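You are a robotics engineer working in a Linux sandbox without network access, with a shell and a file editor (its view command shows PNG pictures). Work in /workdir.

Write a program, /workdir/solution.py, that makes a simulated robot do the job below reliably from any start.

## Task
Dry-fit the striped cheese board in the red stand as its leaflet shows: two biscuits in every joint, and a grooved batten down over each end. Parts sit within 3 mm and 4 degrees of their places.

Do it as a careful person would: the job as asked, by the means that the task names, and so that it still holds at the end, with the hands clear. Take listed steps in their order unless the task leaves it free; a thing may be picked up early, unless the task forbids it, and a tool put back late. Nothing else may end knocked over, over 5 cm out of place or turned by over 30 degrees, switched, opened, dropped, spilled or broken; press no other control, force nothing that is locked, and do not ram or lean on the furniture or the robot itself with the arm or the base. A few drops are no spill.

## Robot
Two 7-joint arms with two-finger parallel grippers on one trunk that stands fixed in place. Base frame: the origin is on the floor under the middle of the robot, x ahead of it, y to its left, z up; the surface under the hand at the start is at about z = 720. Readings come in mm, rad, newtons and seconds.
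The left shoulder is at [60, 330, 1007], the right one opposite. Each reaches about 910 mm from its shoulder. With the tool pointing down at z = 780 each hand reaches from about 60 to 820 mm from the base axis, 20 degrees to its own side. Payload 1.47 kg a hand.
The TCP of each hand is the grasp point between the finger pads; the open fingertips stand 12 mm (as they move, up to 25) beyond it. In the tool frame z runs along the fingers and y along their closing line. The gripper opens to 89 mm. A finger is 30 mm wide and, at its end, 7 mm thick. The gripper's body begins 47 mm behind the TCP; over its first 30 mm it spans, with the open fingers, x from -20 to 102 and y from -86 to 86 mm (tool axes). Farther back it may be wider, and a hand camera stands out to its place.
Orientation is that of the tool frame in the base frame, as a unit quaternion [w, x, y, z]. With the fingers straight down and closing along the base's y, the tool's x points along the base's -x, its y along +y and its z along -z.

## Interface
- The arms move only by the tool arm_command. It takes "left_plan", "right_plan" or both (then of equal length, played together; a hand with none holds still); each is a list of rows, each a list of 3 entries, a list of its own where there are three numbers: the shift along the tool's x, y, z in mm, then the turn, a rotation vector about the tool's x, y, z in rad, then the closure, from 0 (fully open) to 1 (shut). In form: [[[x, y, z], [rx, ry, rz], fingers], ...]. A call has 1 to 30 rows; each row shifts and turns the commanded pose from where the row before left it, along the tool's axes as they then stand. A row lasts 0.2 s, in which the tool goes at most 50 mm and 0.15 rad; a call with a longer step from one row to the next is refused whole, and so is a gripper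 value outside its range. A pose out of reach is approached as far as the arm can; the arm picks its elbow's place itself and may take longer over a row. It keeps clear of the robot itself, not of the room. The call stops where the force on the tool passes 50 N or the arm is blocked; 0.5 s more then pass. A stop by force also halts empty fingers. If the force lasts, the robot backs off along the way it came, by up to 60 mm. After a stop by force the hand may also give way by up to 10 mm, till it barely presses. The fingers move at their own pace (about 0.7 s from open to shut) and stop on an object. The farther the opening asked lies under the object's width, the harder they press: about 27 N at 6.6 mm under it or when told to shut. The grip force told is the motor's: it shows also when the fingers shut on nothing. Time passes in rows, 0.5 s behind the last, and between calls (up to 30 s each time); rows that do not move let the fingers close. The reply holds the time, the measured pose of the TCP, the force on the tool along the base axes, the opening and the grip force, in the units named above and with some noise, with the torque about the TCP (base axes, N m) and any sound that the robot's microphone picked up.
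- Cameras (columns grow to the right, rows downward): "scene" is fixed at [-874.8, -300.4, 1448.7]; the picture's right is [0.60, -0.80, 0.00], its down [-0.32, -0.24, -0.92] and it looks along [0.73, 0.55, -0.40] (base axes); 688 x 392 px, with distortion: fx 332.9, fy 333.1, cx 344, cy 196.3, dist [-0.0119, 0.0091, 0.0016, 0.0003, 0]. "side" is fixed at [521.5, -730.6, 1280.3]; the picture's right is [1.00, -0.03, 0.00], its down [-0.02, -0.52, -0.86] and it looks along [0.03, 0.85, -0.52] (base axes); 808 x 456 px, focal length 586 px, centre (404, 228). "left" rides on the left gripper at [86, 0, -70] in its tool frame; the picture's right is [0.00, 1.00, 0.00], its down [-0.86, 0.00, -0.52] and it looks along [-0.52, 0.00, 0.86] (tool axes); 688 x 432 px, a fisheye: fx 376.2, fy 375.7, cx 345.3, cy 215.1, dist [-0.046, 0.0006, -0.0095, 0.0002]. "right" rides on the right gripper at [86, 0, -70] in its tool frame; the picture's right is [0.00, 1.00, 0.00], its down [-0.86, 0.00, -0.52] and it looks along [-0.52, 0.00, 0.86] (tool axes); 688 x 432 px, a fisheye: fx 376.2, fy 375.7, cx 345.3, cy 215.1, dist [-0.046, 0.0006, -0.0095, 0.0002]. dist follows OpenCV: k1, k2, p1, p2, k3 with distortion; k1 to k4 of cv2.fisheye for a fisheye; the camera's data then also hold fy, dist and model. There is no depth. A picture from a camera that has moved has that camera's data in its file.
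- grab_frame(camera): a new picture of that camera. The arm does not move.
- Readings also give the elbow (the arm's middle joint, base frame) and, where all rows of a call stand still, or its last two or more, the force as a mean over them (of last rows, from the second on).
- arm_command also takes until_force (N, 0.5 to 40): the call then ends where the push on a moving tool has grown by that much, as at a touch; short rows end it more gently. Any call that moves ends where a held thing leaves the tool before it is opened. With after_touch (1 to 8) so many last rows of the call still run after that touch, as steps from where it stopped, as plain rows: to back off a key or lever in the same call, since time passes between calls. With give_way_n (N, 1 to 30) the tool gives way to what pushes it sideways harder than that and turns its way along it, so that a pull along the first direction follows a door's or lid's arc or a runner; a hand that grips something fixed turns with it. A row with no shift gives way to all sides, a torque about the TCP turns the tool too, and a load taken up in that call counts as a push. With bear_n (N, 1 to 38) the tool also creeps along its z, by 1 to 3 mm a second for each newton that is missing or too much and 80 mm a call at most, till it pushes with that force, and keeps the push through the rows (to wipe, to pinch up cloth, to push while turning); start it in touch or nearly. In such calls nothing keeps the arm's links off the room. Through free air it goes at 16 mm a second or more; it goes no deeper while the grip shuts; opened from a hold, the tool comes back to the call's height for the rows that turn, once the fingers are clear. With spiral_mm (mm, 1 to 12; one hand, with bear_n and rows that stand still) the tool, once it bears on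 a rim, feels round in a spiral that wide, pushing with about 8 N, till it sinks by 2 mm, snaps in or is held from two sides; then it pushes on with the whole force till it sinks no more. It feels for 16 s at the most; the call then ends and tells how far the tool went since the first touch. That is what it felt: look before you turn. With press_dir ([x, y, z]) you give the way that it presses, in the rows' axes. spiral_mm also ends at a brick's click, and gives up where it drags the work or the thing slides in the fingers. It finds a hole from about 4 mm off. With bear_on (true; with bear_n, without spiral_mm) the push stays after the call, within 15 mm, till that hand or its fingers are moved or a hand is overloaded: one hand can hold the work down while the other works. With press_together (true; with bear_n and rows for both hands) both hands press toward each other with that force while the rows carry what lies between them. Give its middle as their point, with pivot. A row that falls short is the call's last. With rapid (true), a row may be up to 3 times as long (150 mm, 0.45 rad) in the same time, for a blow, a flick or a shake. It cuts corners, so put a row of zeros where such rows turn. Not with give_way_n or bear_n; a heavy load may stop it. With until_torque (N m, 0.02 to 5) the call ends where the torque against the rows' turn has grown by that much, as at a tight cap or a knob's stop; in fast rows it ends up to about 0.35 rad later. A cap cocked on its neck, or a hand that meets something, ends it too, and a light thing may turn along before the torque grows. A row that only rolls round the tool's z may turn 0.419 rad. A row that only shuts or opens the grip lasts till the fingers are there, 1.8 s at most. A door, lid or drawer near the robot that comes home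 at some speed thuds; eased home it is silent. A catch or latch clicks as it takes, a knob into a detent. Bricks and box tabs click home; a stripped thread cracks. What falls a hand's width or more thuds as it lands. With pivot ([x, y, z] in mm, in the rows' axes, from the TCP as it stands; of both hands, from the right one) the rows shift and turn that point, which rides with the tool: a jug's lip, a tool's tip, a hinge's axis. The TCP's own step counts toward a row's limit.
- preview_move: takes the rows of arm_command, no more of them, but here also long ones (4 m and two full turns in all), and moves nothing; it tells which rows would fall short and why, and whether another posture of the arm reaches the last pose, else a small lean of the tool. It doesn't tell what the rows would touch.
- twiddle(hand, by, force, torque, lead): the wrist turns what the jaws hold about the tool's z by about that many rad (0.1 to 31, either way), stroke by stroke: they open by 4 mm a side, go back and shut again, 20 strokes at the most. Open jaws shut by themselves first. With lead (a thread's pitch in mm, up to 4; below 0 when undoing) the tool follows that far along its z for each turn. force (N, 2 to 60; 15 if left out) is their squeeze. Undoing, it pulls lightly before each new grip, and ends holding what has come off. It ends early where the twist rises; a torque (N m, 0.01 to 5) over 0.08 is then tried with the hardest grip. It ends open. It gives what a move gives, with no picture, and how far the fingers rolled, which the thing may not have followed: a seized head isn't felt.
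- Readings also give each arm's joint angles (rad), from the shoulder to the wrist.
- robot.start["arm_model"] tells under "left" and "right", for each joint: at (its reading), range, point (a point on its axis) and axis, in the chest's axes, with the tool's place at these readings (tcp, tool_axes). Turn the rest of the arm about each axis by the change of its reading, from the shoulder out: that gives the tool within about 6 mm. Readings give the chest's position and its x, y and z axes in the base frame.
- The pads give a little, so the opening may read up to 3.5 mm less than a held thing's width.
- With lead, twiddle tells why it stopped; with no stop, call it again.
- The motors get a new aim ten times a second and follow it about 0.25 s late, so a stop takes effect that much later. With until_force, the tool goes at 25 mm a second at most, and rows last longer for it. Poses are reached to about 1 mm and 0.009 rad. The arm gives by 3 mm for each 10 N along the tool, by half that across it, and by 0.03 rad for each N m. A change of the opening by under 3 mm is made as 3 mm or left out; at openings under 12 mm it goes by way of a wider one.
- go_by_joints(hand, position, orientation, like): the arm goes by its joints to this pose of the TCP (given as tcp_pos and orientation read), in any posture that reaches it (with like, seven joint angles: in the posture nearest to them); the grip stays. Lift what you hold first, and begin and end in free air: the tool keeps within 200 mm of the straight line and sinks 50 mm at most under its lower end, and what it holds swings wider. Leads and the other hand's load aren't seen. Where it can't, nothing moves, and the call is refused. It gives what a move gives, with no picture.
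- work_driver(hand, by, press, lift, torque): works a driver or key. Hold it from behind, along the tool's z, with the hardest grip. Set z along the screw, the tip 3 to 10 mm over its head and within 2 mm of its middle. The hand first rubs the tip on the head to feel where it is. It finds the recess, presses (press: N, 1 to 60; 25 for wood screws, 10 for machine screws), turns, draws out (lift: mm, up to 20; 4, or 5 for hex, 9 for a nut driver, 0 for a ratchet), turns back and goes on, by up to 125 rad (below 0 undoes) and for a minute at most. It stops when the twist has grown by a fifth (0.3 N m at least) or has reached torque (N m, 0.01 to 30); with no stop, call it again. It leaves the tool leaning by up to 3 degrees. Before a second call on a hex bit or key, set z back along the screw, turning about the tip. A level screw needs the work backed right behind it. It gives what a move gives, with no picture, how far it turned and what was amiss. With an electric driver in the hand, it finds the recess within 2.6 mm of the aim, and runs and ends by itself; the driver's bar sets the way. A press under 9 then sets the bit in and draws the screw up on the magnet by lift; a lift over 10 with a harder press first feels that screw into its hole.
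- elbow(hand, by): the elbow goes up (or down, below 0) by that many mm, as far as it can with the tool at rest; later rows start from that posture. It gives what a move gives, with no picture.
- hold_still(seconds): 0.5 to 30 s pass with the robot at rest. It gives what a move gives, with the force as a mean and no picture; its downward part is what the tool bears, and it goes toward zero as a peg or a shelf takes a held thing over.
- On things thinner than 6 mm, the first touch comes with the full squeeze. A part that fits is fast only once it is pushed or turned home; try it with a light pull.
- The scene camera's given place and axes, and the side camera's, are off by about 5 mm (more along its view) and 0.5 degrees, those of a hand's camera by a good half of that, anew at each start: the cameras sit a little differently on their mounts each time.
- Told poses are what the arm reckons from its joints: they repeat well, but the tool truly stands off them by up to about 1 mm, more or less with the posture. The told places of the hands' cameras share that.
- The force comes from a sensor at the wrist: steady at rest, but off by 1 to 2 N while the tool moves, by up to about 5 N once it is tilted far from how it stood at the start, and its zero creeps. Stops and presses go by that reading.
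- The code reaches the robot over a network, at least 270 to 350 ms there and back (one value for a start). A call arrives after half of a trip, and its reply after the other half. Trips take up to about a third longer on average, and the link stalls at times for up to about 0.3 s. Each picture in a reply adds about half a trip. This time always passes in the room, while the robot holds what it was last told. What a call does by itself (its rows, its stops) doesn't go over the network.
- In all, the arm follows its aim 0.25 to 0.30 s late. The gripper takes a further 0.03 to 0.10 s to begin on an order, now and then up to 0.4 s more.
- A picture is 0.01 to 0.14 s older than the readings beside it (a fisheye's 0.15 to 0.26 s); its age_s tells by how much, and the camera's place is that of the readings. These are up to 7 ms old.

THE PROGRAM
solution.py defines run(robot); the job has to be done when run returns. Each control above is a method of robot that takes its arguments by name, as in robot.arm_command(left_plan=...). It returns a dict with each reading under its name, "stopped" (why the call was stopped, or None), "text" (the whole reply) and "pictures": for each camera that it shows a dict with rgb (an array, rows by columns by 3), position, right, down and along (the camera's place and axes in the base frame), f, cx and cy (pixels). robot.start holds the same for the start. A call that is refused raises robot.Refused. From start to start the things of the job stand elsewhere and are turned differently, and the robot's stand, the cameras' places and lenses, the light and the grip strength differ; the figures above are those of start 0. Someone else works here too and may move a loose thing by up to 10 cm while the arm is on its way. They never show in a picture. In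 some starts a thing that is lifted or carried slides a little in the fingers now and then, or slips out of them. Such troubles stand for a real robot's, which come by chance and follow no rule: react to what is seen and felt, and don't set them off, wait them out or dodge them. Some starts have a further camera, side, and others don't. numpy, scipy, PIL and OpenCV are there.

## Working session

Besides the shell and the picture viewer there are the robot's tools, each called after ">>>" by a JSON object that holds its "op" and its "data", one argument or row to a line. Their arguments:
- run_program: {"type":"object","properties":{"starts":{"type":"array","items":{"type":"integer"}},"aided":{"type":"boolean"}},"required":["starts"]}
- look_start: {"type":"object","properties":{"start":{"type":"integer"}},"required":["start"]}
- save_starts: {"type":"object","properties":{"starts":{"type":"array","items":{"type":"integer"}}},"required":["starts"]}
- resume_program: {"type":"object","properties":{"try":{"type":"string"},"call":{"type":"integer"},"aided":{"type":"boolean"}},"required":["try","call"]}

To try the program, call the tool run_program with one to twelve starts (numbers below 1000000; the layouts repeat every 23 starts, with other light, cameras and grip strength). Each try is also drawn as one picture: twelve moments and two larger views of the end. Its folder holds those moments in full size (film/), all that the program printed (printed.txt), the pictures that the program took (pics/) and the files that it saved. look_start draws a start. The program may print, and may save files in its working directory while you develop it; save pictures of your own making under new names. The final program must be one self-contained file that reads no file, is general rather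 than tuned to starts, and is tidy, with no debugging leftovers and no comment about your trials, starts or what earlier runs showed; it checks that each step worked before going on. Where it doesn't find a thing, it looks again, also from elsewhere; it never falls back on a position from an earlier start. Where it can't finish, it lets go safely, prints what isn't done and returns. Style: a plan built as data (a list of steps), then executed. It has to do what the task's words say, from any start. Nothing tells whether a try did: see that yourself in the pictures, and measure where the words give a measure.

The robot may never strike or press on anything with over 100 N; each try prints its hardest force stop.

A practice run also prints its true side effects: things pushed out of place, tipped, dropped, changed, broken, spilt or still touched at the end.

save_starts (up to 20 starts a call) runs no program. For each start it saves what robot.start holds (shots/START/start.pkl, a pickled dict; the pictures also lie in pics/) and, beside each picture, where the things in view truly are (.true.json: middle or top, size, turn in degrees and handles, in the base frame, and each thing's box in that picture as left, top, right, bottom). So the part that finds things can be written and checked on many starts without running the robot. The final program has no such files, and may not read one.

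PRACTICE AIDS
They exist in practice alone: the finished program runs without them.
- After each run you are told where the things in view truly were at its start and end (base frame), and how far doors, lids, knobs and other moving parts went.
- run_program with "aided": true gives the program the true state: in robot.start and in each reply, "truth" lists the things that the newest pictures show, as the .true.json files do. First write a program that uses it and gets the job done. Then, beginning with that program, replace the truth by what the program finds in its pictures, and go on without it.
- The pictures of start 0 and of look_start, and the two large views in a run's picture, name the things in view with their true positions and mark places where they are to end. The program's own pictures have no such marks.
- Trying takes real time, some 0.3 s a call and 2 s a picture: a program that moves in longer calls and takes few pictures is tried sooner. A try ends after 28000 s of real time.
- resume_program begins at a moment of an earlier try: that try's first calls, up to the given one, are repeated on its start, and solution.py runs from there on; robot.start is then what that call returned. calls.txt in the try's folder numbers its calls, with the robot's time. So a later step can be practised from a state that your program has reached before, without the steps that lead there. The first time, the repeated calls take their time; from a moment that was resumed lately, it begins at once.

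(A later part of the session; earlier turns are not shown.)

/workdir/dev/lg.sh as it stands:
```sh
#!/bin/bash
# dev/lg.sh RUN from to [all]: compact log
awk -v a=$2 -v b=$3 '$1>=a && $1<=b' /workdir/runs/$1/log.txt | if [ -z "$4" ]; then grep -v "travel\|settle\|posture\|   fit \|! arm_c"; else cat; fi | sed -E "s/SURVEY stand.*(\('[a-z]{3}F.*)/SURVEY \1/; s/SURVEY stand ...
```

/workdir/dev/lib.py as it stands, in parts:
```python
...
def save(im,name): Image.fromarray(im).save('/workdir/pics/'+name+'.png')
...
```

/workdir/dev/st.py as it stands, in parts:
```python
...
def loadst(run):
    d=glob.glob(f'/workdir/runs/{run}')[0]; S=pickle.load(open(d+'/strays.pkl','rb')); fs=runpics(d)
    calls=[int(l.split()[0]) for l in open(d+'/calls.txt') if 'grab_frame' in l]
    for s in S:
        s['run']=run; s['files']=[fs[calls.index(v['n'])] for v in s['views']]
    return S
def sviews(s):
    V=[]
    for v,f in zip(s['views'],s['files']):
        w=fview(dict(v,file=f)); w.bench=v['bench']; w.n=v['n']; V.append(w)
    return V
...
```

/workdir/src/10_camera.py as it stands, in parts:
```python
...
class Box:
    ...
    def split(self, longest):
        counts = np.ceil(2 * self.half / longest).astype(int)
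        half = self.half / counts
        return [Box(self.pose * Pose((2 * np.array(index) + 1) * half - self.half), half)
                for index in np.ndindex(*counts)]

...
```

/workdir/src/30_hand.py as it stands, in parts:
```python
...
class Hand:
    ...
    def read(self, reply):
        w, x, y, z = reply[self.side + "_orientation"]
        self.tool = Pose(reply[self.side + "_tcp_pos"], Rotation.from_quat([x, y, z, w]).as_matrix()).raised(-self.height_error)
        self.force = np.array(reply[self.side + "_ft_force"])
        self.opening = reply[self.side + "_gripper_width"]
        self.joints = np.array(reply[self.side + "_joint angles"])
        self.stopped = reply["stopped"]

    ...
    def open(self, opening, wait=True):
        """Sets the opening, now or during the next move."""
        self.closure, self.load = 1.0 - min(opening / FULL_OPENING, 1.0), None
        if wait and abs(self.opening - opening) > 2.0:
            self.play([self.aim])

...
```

```bash
cd /workdir && cat dev/fits.py | head -60; for s in 1 4 6; do echo == $s; W=150 dev/lg.sh 020_start$s 0 400 | grep -v "feel\|lower\|check\|aim" | head -50; done
```

```text
# dev/fits.py RUN i j ... : overlays of logged fits ; importable helpers
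exec(open('/workdir/dev/env.py').read())
SH={'stand':STAND_SHAPE,'stave':STAVE_SHAPE,'biscuit':BISCUIT_SHAPE,'batten':BATTEN_SHAPE}
def loadfits(run):
    d=glob.glob(f'/workdir/runs/{run}')[0]; F=pickle.load(open(d+'/fits.pkl','rb')); fs=runpics(d)
    calls=[int(l.split()[0]) for l in open(d+'/calls.txt') if 'grab_frame' in l]
    for f in F:
        f['file']=fs[calls.index(f['n'])] if f['n'] in calls else None
    return F
def fview(f):
    v=View(loadpic(f['file']),Pose(*f['cam'])); 
    if 'clear' in f: c=cv2.imdecode(f['clear'],0).astype(np.float32); v.clear=np.where(c==255,np.inf,2*c).astype(np.float32)
    else: v.clear=np.where(np.unpackbits(f['hidden']).reshape(v.clear.shape),80,np.inf).astype(np.float32)
    return v
def crop(im,v,p,s,w=600,h=700):
    u=v.project(p)*s; x=int(np.clip(u[0]-w/2,0,im.shape[1]-w)); y=int(np.clip(u[1]-h/2,0,max(0,im.shape[0]-h))); return im[y:y+h,x:x+w]
def overlay(F,n,s=2,w=500,h=860):
    im=None
    for f in F:
        if f['n']==n:
            v=fview(f); im=draw(v,Pose(*f['pose']),SH[f['shape']],im,s=s,floor=f['floor']); p=f['pose'][0]
    im=crop(im,v,p,s,w,h).copy(); cv2.putText(im,str(n),(5,20),0,.7,(255,255,0),2); return im
if __name__=='__main__':
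    F=loadfits(sys.argv[1]); s=int(os.environ.get('S',2))
    save(hst([overlay(F,int(n),s,int(os.environ.get('W',450)),int(os.environ.get('H',860))) for n in sys.argv[2:]]),'a')
== 1
 11 25.3 SURVEY
 19 54.3 STEP stave 1, the slotted walnut stave
 23 59.8 take slotted walnut stave [799.4 1.6 737. ] yaw 96.2 left tilt -15
 25 64.0 shut w 17.8 f [1.1 0.6 0.9] err [0.8 0.9 1.3]
 27 65.5 INJECTED slotted walnut stave [680.7, -33.6, 799.6]
 28 70.1 MISHAP in play the slotted walnut stave has left the left hand
 28 70.1 RECOVER left [680.7 -33.6 799.3] az-90 pi0 le38 w 0.0
 40 90.4 SURVEY
 40 90.4 STEP stave 1, the slotted walnut stave
 44 105.4 take slotted walnut stave [659.7 -51. 737. ] yaw 89.6 right tilt 0
 46 109.8 shut w 17.8 f [0.6 0. 1.4] err [-0.5 -0.1 0.7]
 55 123.2 STEP left biscuit of joint 1
 59 132.0 take biscuit [ 681.6 -332.7 737.3] yaw -89.9 right tilt 0
 61 135.8 shut w 3.8 f [-0.2 -0.3 -0.9] err [-0.3 0.3 -0.2]
 63 137.3 INJECTED biscuit [705.6, -202.0, 828.4]
 64 142.5 MISHAP in play the biscuit has left the right hand
 64 142.5 RECOVER right [ 705.6 -202. 827.8] az12 pi0 le40 w 0.0
 84 181.8 find biscuit [ 739.7 -224. 732. ] like 1.16
 84 181.8 SURVEY ('bisF', [740.0, -224.0, 732.0], 160)]
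 84 181.8 STEP left biscuit of joint 1
 95 209.1 find biscuit [ 739.6 -224.8 731.5] like 1.18
 95 209.1 sharpened d[-0.9 -0.2 1.7] r[-5. 7. -3.] like 1.15
 95 209.1 STUDIED biscuit [ 740.5 -225.3 731.5] up[-0.0, 0.0, -1.0] yaw159 TRUE[ 740 -225 731] err[ 0.5 -0.3 0.5] yaw-20.0 tilt0
 96 216.1 take biscuit [ 740.5 -225.3 731.5] yaw 160.0 right tilt 0
 98 220.1 shut w 3.8 f [-0.4 -0.5 0.3] err [ 0.4 -0. -0. ]
 103 231.6 SETDOWN biscuit [580.2 120. 731.5] up[-0.0, -0.0, -1.0] yaw-170 TRUE[ 593 -246 737] err[-12.8 366. -5.5] yaw-90.0 tilt0
 115 254.9 find biscuit [580.1 119.8 731.7] like 1.17
 115 254.9 sharpened d[ 0.3 -0.3 0.6] r[-33. 22. -2.] like 1.19
 115 254.9 STUDIED biscuit [579.7 119.4 731.5] up[0.0, 0.0, -1.0] yaw-169 TRUE[580 120 731] err[-0.3 -0.6 0.5] yaw10.0 tilt0
 116 260.6 take biscuit [579.7 119.4 731.5] yaw -169.9 left tilt 0
 118 265.3 shut w 56.0 f [ 0.6 0.6 -0.5] err [ 0. -0.1 0.5]
 125 285.9 sharpened d[ 1.2 -3.9 1.2] r[-17. 122. 365.] like 0.18
 125 285.9 MISHAP in see_offered the biscuit is not seen in the left hand
 125 285.9 RECOVER left [554. 24.9 873.7] az113 pi20 le-63 w 56.0
 125 285.9 PUTBACK
 132 311.8 SETDOWN biscuit [580.7 119.1 731.5] up[-0.0, -0.0, -1.0] yaw-170 TRUE[562 6 874] err[ 18.7 113.1 -142.5] yaw-156.0 tilt106
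 152 349.3 find biscuit [581.6 120.3 732.2] like 1.17
 152 349.3 SURVEY ('bisF', [582.0, 120.0, 732.0], -171)]
 152 349.3 STEP left biscuit of joint 1
 163 374.1 find biscuit [580.5 119.5 732. ] like 1.16
 163 374.1 sharpened d[-0.1 -0.3 0.5] r[-32. 3. 3.] like 1.20
 163 374.1 STUDIED biscuit [580.6 119.3 731.5] up[0.0, 0.0, -1.0] yaw-170 TRUE[581 119 731] err[-0.4 0.3 0.5] yaw10.0 tilt0
 164 379.7 take biscuit [580.6 119.3 731.5] yaw -170.3 left tilt 0
 166 384.2 shut w 56.0 f [ 0.7 0.9 -0.5] err [-1.3 0.1 1.1]
 173 405.0 sharpened d[-0.2 -1.4 -0.3] r[175. 20. 5.] like 0.52
 173 405.0 OFFERED True biscuit [556.2 31.9 895.9] up[-0.49, -0.42, 0.76] yaw-5 TRUE[561 6 875] err[-4.8 25.9 20.9] yaw-156.0 tilt106
 173 405.0 RECOVER left [553.1 25.3 874.2] az113 pi20 le-62 w 56.0
 173 405.0 PUTBACK
 175 411.0 RECOVER left [553.1 24.6 905.7] az113 pi20 le-63 w 56.0
 175 411.0 PUTBACK
== 4
 11 25.2 SURVEY
 19 54.8 STEP stave 1, the slotted walnut stave
 23 61.0 take slotted walnut stave [576.2 292.9 737. ] yaw 122.6 left tilt 0
 25 65.3 shut w 18.0 f [0.1 0.6 0.3] err [-0.3 0.3 0.7]
 27 66.8 INJECTED slotted walnut stave [660.7, 147.4, 798.6]
 28 70.4 MISHAP in play the slotted walnut stave has left the left hand
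 28 70.4 RECOVER left [660.7 147.4 799.1] az-84 pi0 le38 w 0.0
 40 90.0 SURVEY
 40 90.0 STEP stave 1, the slotted walnut stave
 45 107.0 take slotted walnut stave [609.8 231.4 737. ] yaw 112.0 left tilt 0
 47 111.3 shut w 18.0 f [-0.1 0.8 0.9] err [0.3 1. 0.1]
 62 134.7 shut w 18.0 f [-0.3 0.6 0.2] err [-0.6 0.5 -0.1]
 71 147.4 STEP left biscuit of joint 1
 75 154.0 take biscuit [ 681. -183.8 737.3] yaw -90.1 left tilt 0
 77 157.7 shut w 4.0 f [-0.1 0.3 0.7] err [-0.7 0.1 -0.1]
 79 159.3 INJECTED biscuit [705.3, 17.2, 825.7]
 80 162.8 MISHAP in play the biscuit has left the left hand
 80 162.8 RECOVER left [705.3 17.2 826.2] az-90 pi0 le52 w 0.0
 100 201.0 find biscuit [691.8 -97.9 740.8] like 0.93
 100 201.0 SURVEY ('bisF', [692.0, -98.0, 741.0], -87)]
 100 201.0 STEP left biscuit of joint 1
 109 223.3 find biscuit [ 691.2 -102.2 738.3] like 0.96
 109 223.3 sharpened d[ 1.5 0.2 -1.6] r[-159. 32. -46.] like 0.81
 109 223.3 STUDIED biscuit [ 691.5 -100.9 740.1] up[0.17, 0.06, -0.98] yaw95 TRUE[ 691 -100 743] err[ 0.5 -0.9 -2.9] yaw-87.0 tilt0
 112 232.7 DRAGGED [64.6 13.7 0. ] biscuit [ 691.5 -100.9 740.1] up[0.17, 0.06, -0.98] yaw95 TRUE[ 691 -100 743] err[ 0.5 -0.9 -2.9] yaw-87.0 tilt0
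 123 253.7 find biscuit [683.5 -98.1 738.8] like 0.94
 123 253.7 sharpened d[-1.5 -1. -1.5] r[-79. -24. 0.] like 0.90
 123 253.7 STUDIED biscuit [683.2 -96.7 740.6] up[-0.05, -0.61, -0.79] yaw-86 TRUE[ 685 -100 742] err[-1.8 3.3 -1.4] yaw-90.0 tilt31
 124 258.9 take biscuit [683.2 -96.7 740.6] yaw -86.1 right tilt 0
 126 263.4 shut w 55.6 f [-0.1 -0.3 2.1] err [ 0.1 -0.7 0.8]
 132 276.1 sharpened d[0.2 1.8 1.4] r[-83. 43. -72.] like 0.27
 132 276.1 MISHAP in see_offered the biscuit is not seen in the right hand
 132 276.1 RECOVER right [558. -22.4 876.5] az69 pi6 le71 w 55.6
 132 276.1 PUTBACK
 138 293.9 SETDOWN biscuit [683.5 -96.4 740.6] up[-0.0, -0.04, -1.0] yaw-87 TRUE[679 -98 738] err[4.5 1.6 2.6] yaw-90.0 tilt11
 158 331.6 find biscuit [682.5 -98.4 738.7] like 0.91
 158 331.6 SURVEY ('bisF', [682.0, -98.0, 739.0], -90)]
 158 331.6 STEP left biscuit of joint 1
 169 355.1 find biscuit [798.1 374.4 796.6] like 0.18
 169 355.1 MISHAP in study the fallen biscuit is not to be seen clearly
 169 355.1 RECOVER right [635.8 -90.6 784.6] az20 pi-26 le35 w 88.8
 188 393.5 find biscuit [682.1 -99.2 741.3] like 0.88
 188 393.5 SURVEY ('bisF', [682.0, -99.0, 741.0], -91)]
 188 393.5 STEP left biscuit of joint 1
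 199 419.8 find biscuit [835.3 450.9 760.9] like 0.37
 199 419.8 MISHAP in study the fallen biscuit is not to be seen clearly
 199 419.8 RECOVER right [635.2 -91.5 787.4] az21 pi-26 le35 w 88.8
 218 458.2 find biscuit None like 0.00
 218 458.2 SURVEY
 218 458.2 STEP left biscuit of joint 1
== 6
 11 24.8 SURVEY
 16 45.6 STEP stave 1, the slotted walnut stave
 20 52.8 take slotted walnut stave [705.9 269.9 737. ] yaw 177.4 left tilt 0
 22 57.0 shut w 17.9 f [-0.3 0.2 -0.4] err [-0.8 0.2 0.1]
 24 58.4 INJECTED slotted walnut stave [686.4, 165.6, 828.7]
 25 62.3 MISHAP in play the slotted walnut stave has left the left hand
 25 62.3 RECOVER left [686.4 165.6 828.7] az-39 pi0 le38 w 0.0
 46 102.4 find stave [715.1 221.7 729.8] like 1.38
 46 102.4 SURVEY ('sloF', [715.0, 222.0, 730.0], 133)]
 46 102.4 STEP stave 1, the slotted walnut stave
 57 134.0 find stave [714.1 222.8 729.7] like 1.50
 57 134.0 sharpened d[-0.6 -0.3 -0.3] r[-10. 1. -2.] like 1.44
 57 134.0 STUDIED slotted [714.2 222.2 729. ] up[-0.0, 1.0, -0.0] yaw133 TRUE[714 221 729] err[0.2 1.2 0. ] yaw-47.0 tilt90
 58 142.4 take slotted walnut stave [714.2 222.2 729. ] yaw 133.4 left tilt 0
 60 146.6 shut w 33.9 f [-0.1 0.3 -0.2] err [-0.4 0.3 0. ]
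 71 175.1 sharpened d[0.8 0.4 0.2] r[ 1. -6. 5.] like 0.06
 71 175.1 MISHAP in see_offered the slotted walnut stave is not seen in the left hand
 71 175.1 RECOVER left [543.6 18.2 864.5] az155 pi14 le-49 w 33.9
 71 175.1 PUTBACK
 79 203.7 SETDOWN slotted [715.1 222.3 729. ] up[-0.0, 1.0, 0.0] yaw133 TRUE[685 315 737] err[ 30.1 -92.7 -8. ] yaw2.0 tilt180
 99 239.7 find stave [715.4 222.6 729.9] like 1.41
 99 239.7 SURVEY ('sloF', [715.0, 223.0, 730.0], 133)]
 99 239.7 STEP stave 1, the slotted walnut stave
 107 261.0 find stave [713.3 224.5 730.1] like 1.54
 107 261.0 sharpened d[-1.9 -0.9 -0.1] r[19. 0. -1.] like 1.46
 107 261.0 STUDIED slotted [714.6 222.9 729. ] up[-0.0, 1.0, -0.0] yaw133 TRUE[714 222 729] err[0.6 0.9 0. ] yaw-47.0 tilt90
 108 268.1 take slotted walnut stave [714.6 222.9 729. ] yaw 133.4 left tilt 0
 110 272.6 shut w 33.9 f [-0.4 0.4 -0.1] err [-0.3 0.1 0. ]
 118 294.4 sharpened d[0.4 0.4 0.1] r[-47. -18. 23.] like 0.00
 118 294.4 MISHAP in see_offered the slotted walnut stave is not seen in the left hand
 118 294.4 RECOVER left [543.1 18.6 864. ] az155 pi14 le-49 w 33.9
 118 294.4 PUTBACK
 126 323.2 SETDOWN slotted [714.9 222.8 729. ] up[-0.0, 1.0, -0.0] yaw133 TRUE[685 315 737] err[ 29.9 -92.2 -8. ] yaw2.0 tilt180
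 146 359.6 find stave [715.7 222.7 729.8] like 1.41
 146 359.6 SURVEY ('sloF', [716.0, 223.0, 730.0], 133)]
 146 359.6 STEP stave 1, the slotted walnut stave
 154 380.0 find stave [714.7 224.1 729.9] like 1.50
 154 380.0 sharpened d[-1.4 -1. -0.4] r[1. 3. 1.] like 1.47
 154 380.0 STUDIED slotted [715.3 222.9 729. ] up[0.0, 1.0, -0.0] yaw133 TRUE[715 222 729] err[0.3 0.9 0. ] yaw-46.0 tilt90
 155 387.9 take slotted walnut stave [715.3 222.9 729. ] yaw 133.6 left tilt 0
 157 392.0 shut w 33.9 f [-0.3 -0.1 0. ] err [-0.4 0.5 -0.1]
 165 414.1 sharpened d[-0. 2.8 1.9] r[ 67. -20. 38.] like 0.03
 165 414.1 MISHAP in see_offered the slotted walnut stave is not seen in the left hand
 165 414.1 RECOVER left [542.9 19. 863.1] az155 pi14 le-49 w 33.9
 165 414.1 PUTBACK
 176 449.7 SETDOWN slotted [715.6 222.9 729. ] up[-0.0, 1.0, 0.0] yaw133 TRUE[685 315 737] err[ 30.6 -92.1 -8. ] yaw2.0 tilt180
 196 485.9 find stave [716.1 222.3 729.5] like 1.40
 196 485.9 SURVEY ('sloF', [716.0, 222.0, 729.0], 133)]
 196 485.9 STEP stave 1, the slotted walnut stave
 210 521.3 find stave [714.2 224.5 729.7] like 1.56
```

```bash
cd /workdir && cat src/20_find.py
```

```text
# ---------------------------------------------------------------- finding things on the bench

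FARTHEST_X = 865.0  # that a hand can get a part from; the leaflet with its drawings stands beyond
ALL_YAWS = np.radians(np.arange(0.0, 180.0, 3.0))


def chroma(colours):
    """Redness and blueness, free of brightness."""
    logs = np.log(np.asarray(colours) + 6.0)
    return np.stack([logs[..., 0] - logs[..., 1], logs[..., 2] - logs[..., 1]], -1)


class PlanView:
    """The bench as seen from straight above, resampled from one picture at chosen heights."""

    PITCH = 2.0
    X = np.arange(440.0, 960.0, PITCH)
    Y = np.arange(-620.0, 660.0, PITCH)

    def __init__(self, view):
        self.view = view
        colours, seen = self.at(BENCH_Z)
        tints = chroma(colours)
        near = seen & ((self.X > 500) & (self.X < 840))[:, None] & (np.abs(self.Y) < 400)
        green = near & (tints.sum(-1) < np.percentile(tints.sum(-1)[near], 60)) & (tints[..., 0] < 0.05)
        green &= np.linalg.norm(tints - np.median(tints[green], axis=0), axis=-1) < 0.1
        self.bench = np.median(colours[green], axis=0)

    def at(self, z):
        colours, seen = self.view.sample(self.grid(z))
        return cv2.GaussianBlur(colours, (0, 0), 0.6), seen

    def tints(self, z):
        """Redness, blueness and brightness against the bench, and where they are seen."""
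        colours, seen = self.at(z)
        shift = chroma(colours) - chroma(self.bench)
        return shift[..., 0], shift[..., 1], colours.sum(-1) / self.bench.sum(), seen

    @classmethod
    def grid(cls, z):
        x, y = np.meshgrid(cls.X, cls.Y, indexing="ij")
        return np.stack([x, y, np.full_like(x, z)], -1)

    @classmethod
    def place(cls, row, column):
        return np.array([cls.X[0] + row * cls.PITCH, cls.Y[0] + column * cls.PITCH])


def ramp(value, low, high):
    return np.clip((value - low) / (high - low), 0.0, 1.0)


# How much a colour, given as redness, blueness and brightness against the bench, looks like each material.
MATERIALS = {
    "maple": lambda r, b, v: ramp(v, 1.04, 1.2) * ramp(r, 0.38, 0.3),
    "cherry": lambda r, b, v: ramp(r, 0.25, 0.33) * ramp(b, -0.14, -0.21) * ramp(v, 0.4, 0.55),
    "walnut": lambda r, b, v: ramp(r, 0.22, 0.3) * ramp(r, 0.72, 0.6) * ramp(b, -0.26, -0.18) * ramp(v, 1.1, 0.95),
    "red": lambda r, b, v: ramp(r, 0.5, 0.65) * ramp(b, -0.2, -0.1),
    "blue": lambda r, b, v: ramp(b, 0.15, 0.28) * ramp(v, 1.0, 0.85) * ramp(r, 0.25, 0.15),
    "beech": lambda r, b, v: ramp(r - b, 0.1, 0.35),
    "oak": lambda r, b, v: ramp(r, 0.18, 0.26) * ramp(b, -0.08, -0.16),
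    "not bench": lambda r, b, v: np.maximum(ramp(np.hypot(r, b), 0.06, 0.12), ramp(v, 1.15, 1.27)),
}


def material_map(plans, material, z):
    """How far the pictures that see a place at this height agree on the material there."""
    total, count = 0.0, 0.0
    for plan in plans:
        *tints, seen = plan.tints(z)
        total, count = total + MATERIALS[material](*tints) * seen, count + seen
    return (total / np.maximum(count, 1)).astype(np.float32)


def column_map(plans, material, heights):
    """Where the material may stand through all of these heights: no picture shows anything else there."""
    column, count = 1.0, 0
    for plan, z in itertools.product(plans, heights):
        *tints, seen = plan.tints(z)
        column, count = np.minimum(column, np.where(seen, MATERIALS[material](*tints), 1.0)), count + seen
    return (column * (count >= len(heights))).astype(np.float32)


def find_bars(image, length, width, count, yaws, least=0.3):
    """The best separate places (score, xy, yaw) of a bar of this size in a plan image."""
    flank = 7.0
    half = int((math.hypot(length, width) / 2 + flank) / PlanView.PITCH) + 1
    x, y = np.mgrid[-half:half + 1, -half:half + 1] * PlanView.PITCH
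    scores = []
    for yaw in yaws:
        along, across = np.abs(x * math.cos(yaw) + y * math.sin(yaw)), np.abs(y * math.cos(yaw) - x * math.sin(yaw))
        outside = np.maximum(along - length / 2, across - width / 2)
        core, rim = ramp(outside, 0.5, -1.5), ramp(outside, 0.5, 2.5) * (outside < flank)
        kernel = (core / core.sum() - rim / rim.sum()).astype(np.float32)
        scores.append(cv2.filter2D(image, -1, kernel, borderType=cv2.BORDER_CONSTANT))
    best, which = np.max(scores, axis=0) * (PlanView.X < FARTHEST_X)[:, None], np.argmax(scores, axis=0)
    bars = []
    while len(bars) < count and best.max() > least:
        cell = np.unravel_index(best.argmax(), best.shape)
        xy, yaw = PlanView.place(*cell), yaws[which[cell]]
        bars.append((float(best[cell]), xy, yaw))
        local = Pose.level([*xy, 0], yaw).to_local(PlanView.grid(0.0))
        best[(np.abs(local[..., 0]) < 0.75 * length + 8) & (np.abs(local[..., 1]) < width + 6)] = 0
    return bars


def slot_contrast(view, stave):
    """How much darker a stave's top is where its slots would be; None if that isn't in view."""
    along = np.add.outer([-SLOT_OFFSET, SLOT_OFFSET], np.linspace(-20, 20, 12)).ravel()
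    lines = [[[x, y, STAVE[2] / 2] for x in along] for y in (-5.5, -1.2, 0, 1.2, 5.5)]
    colours, seen = view.sample(stave.to_base(lines))
    if seen.all(0).sum() < 8:
        return None
    level = colours[:, seen.all(0)].sum(-1).mean(1)
    return 1.0 - level[1:4].min() / level[[0, 4]].mean()


def groove_contrast(views, batten):
    """How far the place of the groove in a batten's upper end differs in colour from the wood beside it."""
    patch = np.array([[x, y, BATTEN[2] / 2] for x in (-2, 0, 2) for y in (-2, 0, 2)])
    total = 0.0
    for view in views:
        colours, seen = view.sample(batten.to_base([patch + [(BATTEN[0] - GROOVE[0]) / 2, 0, 0], patch - [2, 0, 0]]))
        total += seen.all() * np.abs(np.diff(np.log(colours.mean(1) + 6.0), axis=0)).sum()
    return total


def locate_standing_batten(views, middle, shift):
    """Locates a batten that stands near a place, turned any way."""
    fits = [locate_resting(views, BATTEN_SHAPE, Pose.level(middle, yaw), shift, 0.3, HOLDER_Z + 2) for yaw in 2 * ALL_YAWS[::5]]
    pose, share = max(fits, key=lambda fit: edge_strength(views, BATTEN_SHAPE, fit[0], HOLDER_Z + 2))
    return max((pose, pose.half_turned()), key=lambda way: groove_contrast(views, way)), share


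class Survey:
    """What a few pictures from above show on the bench."""

    def __init__(self, views):
        self.views, self.plans = views, [PlanView(view) for view in views]
        self.bare = np.zeros((len(PlanView.X), len(PlanView.Y)), bool)
        for plan in self.plans:
            *tints, seen = plan.tints(BENCH_Z)
            self.bare |= seen & (MATERIALS["not bench"](*tints) < 0.5)

    def bare_share(self, box, near, far):
        """How much bare bench there is between these distances from a box's footprint."""
        distance = box.distance(PlanView.grid(box.pose.p[2]))
        ring = (distance > near) & (distance < far)
        return self.bare[ring].sum() / max(ring.sum(), 1)

    def nearest_views(self, point):
        return sorted(self.views, key=lambda view: np.linalg.norm(view.camera.p - point))[:2]

    def refined(self, shape, guess):
        """A level thing's pose from the picture that shows its top best, and the share of its edges found."""
        pose, share = best_fit(locate_top([view], shape, guess, (22.0, 4.0, 4.0), 0.04) for view in self.nearest_views(guess.p))
        return Pose.level([*pose.p[:2], guess.p[2]], pose.yaw), share

    def stand(self):
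        """The stand's pose, with its x to the robot's left."""
        image = material_map(self.plans, "red", BENCH_Z + STAND[2])
        for _, xy, yaw in find_bars(image, *STAND[:2], 1, ALL_YAWS, least=0.5):
            pose, share = self.refined(STAND_SHAPE, Pose.level([*xy, BENCH_Z + STAND[2] / 2], yaw))
            if share > 0.5:
                return pose
        return None

    def rack(self):
        """The blue biscuit rack, as a box."""
        blue = (material_map(self.plans, "blue", BENCH_Z + RACK[2]) > 0.4).astype(np.uint8)
        blue = cv2.morphologyEx(blue, cv2.MORPH_CLOSE, np.ones((11, 11), np.uint8))
        blue = cv2.morphologyEx(blue, cv2.MORPH_OPEN, np.ones((25, 25), np.uint8))
        contours, _ = cv2.findContours(blue, cv2.RETR_EXTERNAL, cv2.CHAIN_APPROX_SIMPLE)
        contours = [c for c in contours if 0.5 < cv2.contourArea(c) * PlanView.PITCH ** 2 / RACK[:2].prod() < 1.5]
        if not contours:
            return None
        (column, row), _, degrees = cv2.minAreaRect(max(contours, key=cv2.contourArea))
        return Box(Pose.level([*PlanView.place(row, column), BENCH_Z + RACK[2] / 2], -math.radians(degrees)), RACK / 2)

    def staves(self, wanted, taken):
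        """As many of the wanted kinds of stave as stand on edge on the bench, clear of the boxes taken."""
        z, bars, staves = BENCH_Z + STAVE[2], [], []
        standing = column_map(self.plans, "not bench", (BENCH_Z + 2, z - 2))
        for wood in sorted({kind.wood for kind in wanted}):
            image = material_map(self.plans, wood, z) * standing
            bars += [(score, wood, Pose.level([*xy, z - STAVE[2] / 2], yaw))
                     for score, xy, yaw in find_bars(image, STAVE[0] + TONGUE[0], STAVE[1], 5, ALL_YAWS, least=0.4)]
        wanted = list(wanted)
        for _, wood, guess in sorted(bars, key=lambda bar: -bar[0]):
            box, kinds = STAVE_SHAPE.box(guess), [kind for kind in wanted if kind.wood == wood]
            if not kinds or self.bare_share(box, 5, 30) < 0.3 or any(box.gap(other) < -4 for other in taken):
                continue
            pose, share = self.refined(STAVE_SHAPE, guess)
            contrasts = [slot_contrast(view, pose) for view in self.nearest_views(pose.p)]
            slots_up = next((contrast for contrast in contrasts if contrast is not None), 0.0) > 0.2
            kind = min(kinds, key=lambda k: (k is TOP_STAVE) == slots_up)
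            upside_down = wood == "walnut" and (kind is TOP_STAVE) == slots_up
            if share > 0.65:
                staves.append(Part(kind, pose, True, upside_down))
                wanted.remove(kind)
                taken = [*taken, box]
        return staves

    def biscuits(self, rack, count, taken):
        """The biscuits that stand in the rack."""
        grid = PlanView.grid(BISCUIT_RACKED_Z)
        inside = np.all([rack.grown([-3, -3, 9]).distance(grid) < 0, *[box.distance(grid) > 8 for box in taken]], axis=0)
        image = (material_map(self.plans, "beech", BISCUIT_RACKED_Z + 4) * inside).astype(np.float32)
        yaws = rack.pose.yaw + np.array([0.0, math.pi / 2])
        return [Part(OVAL_BISCUIT, Pose.level([*xy, BISCUIT_RACKED_Z], yaw))
                for _, xy, yaw in find_bars(image, BISCUIT[0] - 4, BISCUIT[1] + 1, count, yaws, least=0.25)]

    def battens(self, count, holder, taken):
        """The battens that stand in their holder or on the bench."""
        image = column_map(self.plans, "oak", np.linspace(HOLDER_Z + 20, BENCH_Z + BATTEN[2] - 3, 5))
        battens = []
        for _, xy, _ in find_bars(image, *BATTEN[:2], 8, ALL_YAWS[::5], least=0.5):
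            free = holder is not None and holder.distance([*xy, holder.pose.p[2]]) > 0
            guess = Part(GROOVED_BATTEN, Pose([*xy, BENCH_Z + BATTEN[2] / 2 if free else BATTEN_RACKED_Z]))
            apart = all(box.distance(guess.pose.p) > 20 for box in taken)
            if len(battens) < count and apart and self.bare_share(guess.box, 30, 70) > 0.3:
                pose, share = locate_standing_batten(self.nearest_views(guess.pose.p), guess.pose.p, 3.0)
                if share > 0.3:
                    battens.append(Part(GROOVED_BATTEN, Pose.level(guess.pose.p, pose.yaw), free))
        return battens

    def parts(self, wanted, rack, holder, taken):
        """As many of the wanted parts as are to be seen."""
        return (self.staves([kind for kind in wanted if kind.shape is STAVE_SHAPE], taken)
                + self.biscuits(rack, wanted.count(OVAL_BISCUIT), taken)
                + self.battens(wanted.count(GROOVED_BATTEN), holder, taken))


def holder_of(battens):
    """The block in which two battens stand."""
    if len(battens) < 2:
        return None
    a, b = (batten.pose.p[:2] for batten in battens)
    return Box(Pose.level([*(a + b) / 2, HOLDER_Z - HOLDER[2] / 2], math.atan2(*(b - a)[::-1])), HOLDER / 2)
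```

```bash
cd /workdir && cat > dev/t40.py <<'E'
exec(open('/workdir/dev/st.py').read().split("if __name__=='__main__':\n    S=loadst")[0])
rows=[]
for run,c in (('020_start1',125),('020_start4',132),('020_start6',71)):
    s=[s for s in loadst(run) if s['call']==c][-1]
    rows.append(hst([v.rgb.astype(np.uint8) for v in sviews(s)]))
save(np.vstack(rows),'a')
E
python3 dev/t40.py
```

```text
(no output)
```

View /workdir/pics/a.png

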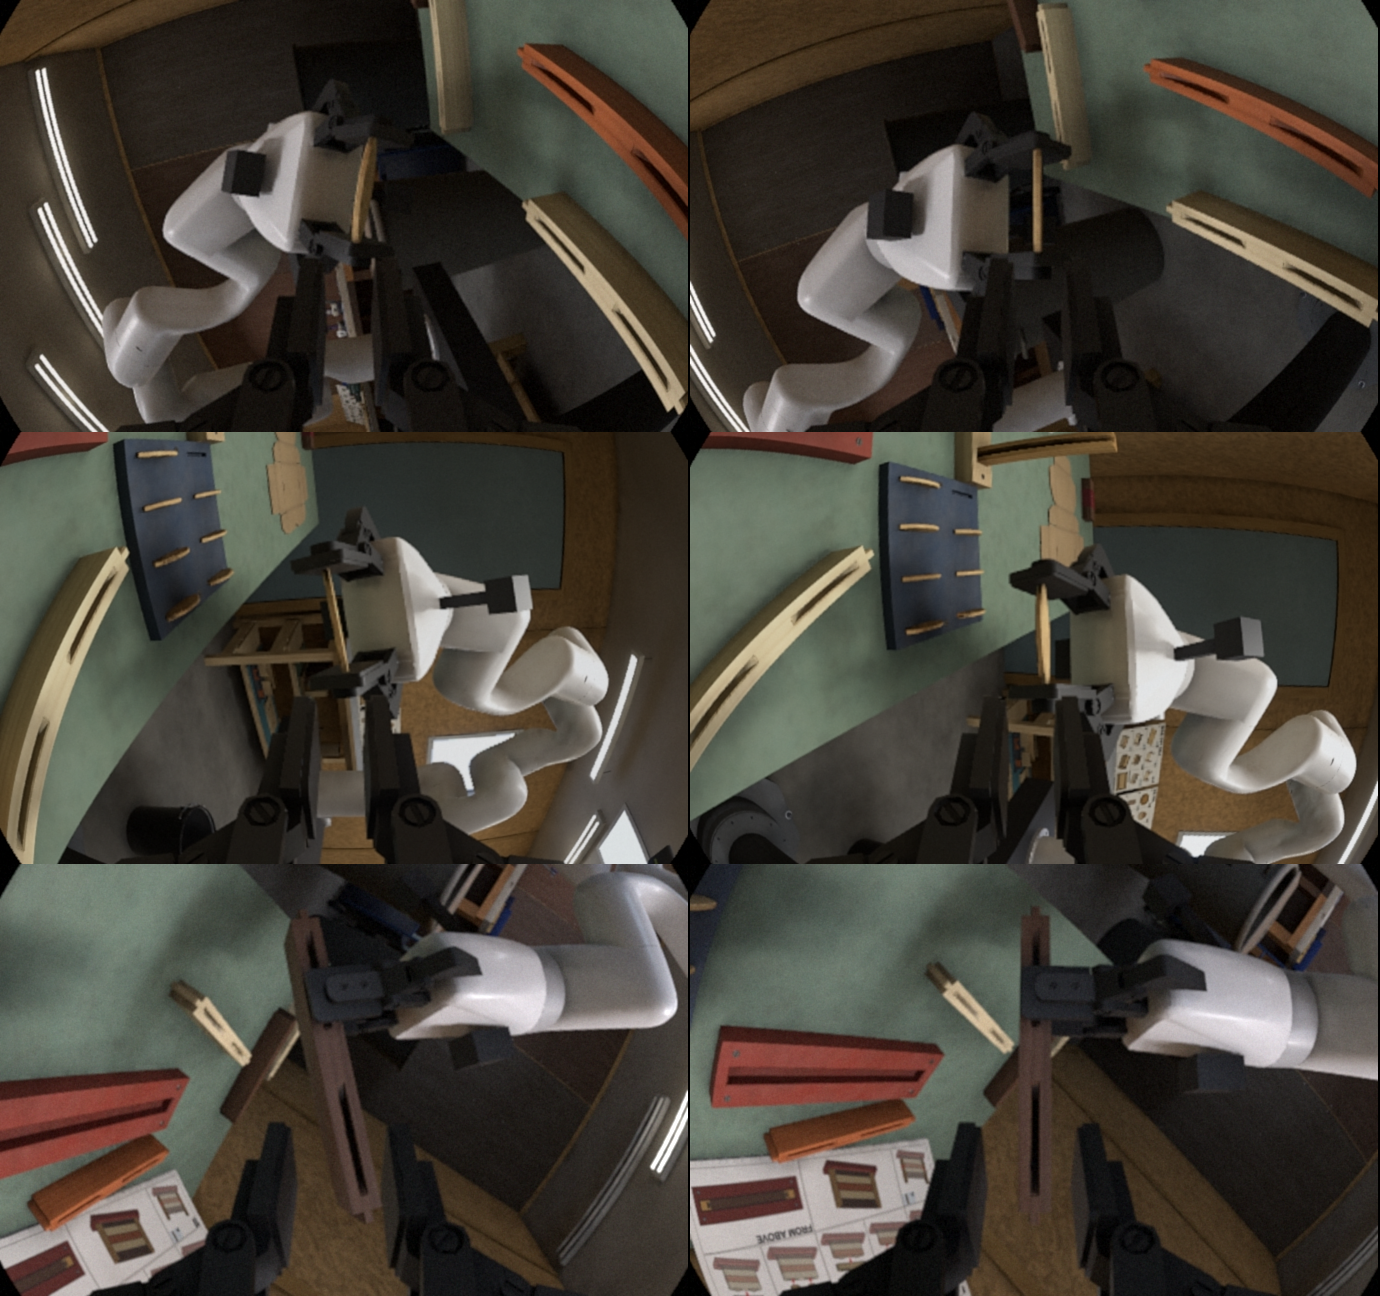

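```bash
cd /workdir && for f in runs/0{08,09,10,11,12,13,14,15,16}_start*/log.txt; do awk -v f=${f%/log.txt} '/  take /{t=$0} /RECOVER/{ if(m){ split(t,a,"take"); split($0,b,"RECOVER"); print substr(f,6), $1, a[2], "|", b[2]; m=0} } /has left/{m=1}' $f; done | sed -E 's/ +/ /g; s/yaw [-0-9.]+//; s/tilt [-0-9]+//; s/az.*//' | cut -c1-140
```

```text
016_start12 295 batten [570.2 0.5 805. ]  left  | left [577. 147.2 932.9] 
016_start24 191 maple stave [503.2 -52.7 737. ]  right  | right [510.4 -68.1 804.1] 
016_start29 472 biscuit [ 549.5 -284.2 737.3]  right  | right [723.9 -61.3 946.8] 
016_start33 293 batten [ 799.9 -311.1 811. ]  right  | right [ 683.8 -157.4 971.4] awk: fatal: cannot open file `runs/008_start*/log.txt' for reading: No such file or directory
awk: fatal: cannot open file `runs/009_start*/log.txt' for reading: No such file or directory
awk: fatal: cannot open file `runs/010_start*/log.txt' for reading: No such file or directory
awk: fatal: cannot open file `runs/014_start*/log.txt' for reading: No such file or directory
```

```bash
cd /workdir && ls runs | sed 's/_start.*//' | uniq -c | tr '\n' ' '; echo; grep -l "left the" runs/0*/log.txt runs/0*/printed.txt 2>/dev/null | tr '\n' ' '; df -h /workdir | tail -1
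```

```text
      1 002       1 004       1 005       1 006       5 007       1 008      13 009       2 011       2 012       8 013       1 014      12 015      12 016       1 017       4 018       4 019       3 020 
runs/013_start2/log.txt runs/013_start6/log.txt runs/013_start8/log.txt runs/016_start12/log.txt runs/016_start24/log.txt runs/016_start29/log.txt runs/016_start33/log.txt runs/018_start1/log.txt runs/018_start2/log.txt runs/018_start4/log.txt runs/018_start6/log.txt runs/020_start1/log.txt runs/020_start4/log.txt runs/020_start6/log.txt runs/013_start2/printed.txt runs/013_start6/printed.txt runs/013_start8/printed.txt runs/016_start12/printed.txt runs/016_start24/printed.txt runs/016_start29/printed.txt runs/016_start33/printed.txt runs/018_start1/printed.txt runs/018_start2/printed.txt runs/018_start4/printed.txt runs/018_start6/printed.txt runs/020_start1/printed.txt runs/020_start4/printed.txt runs/020_start6/printed.txt /dev/vda        252G  3.1G   79G   4% /
```

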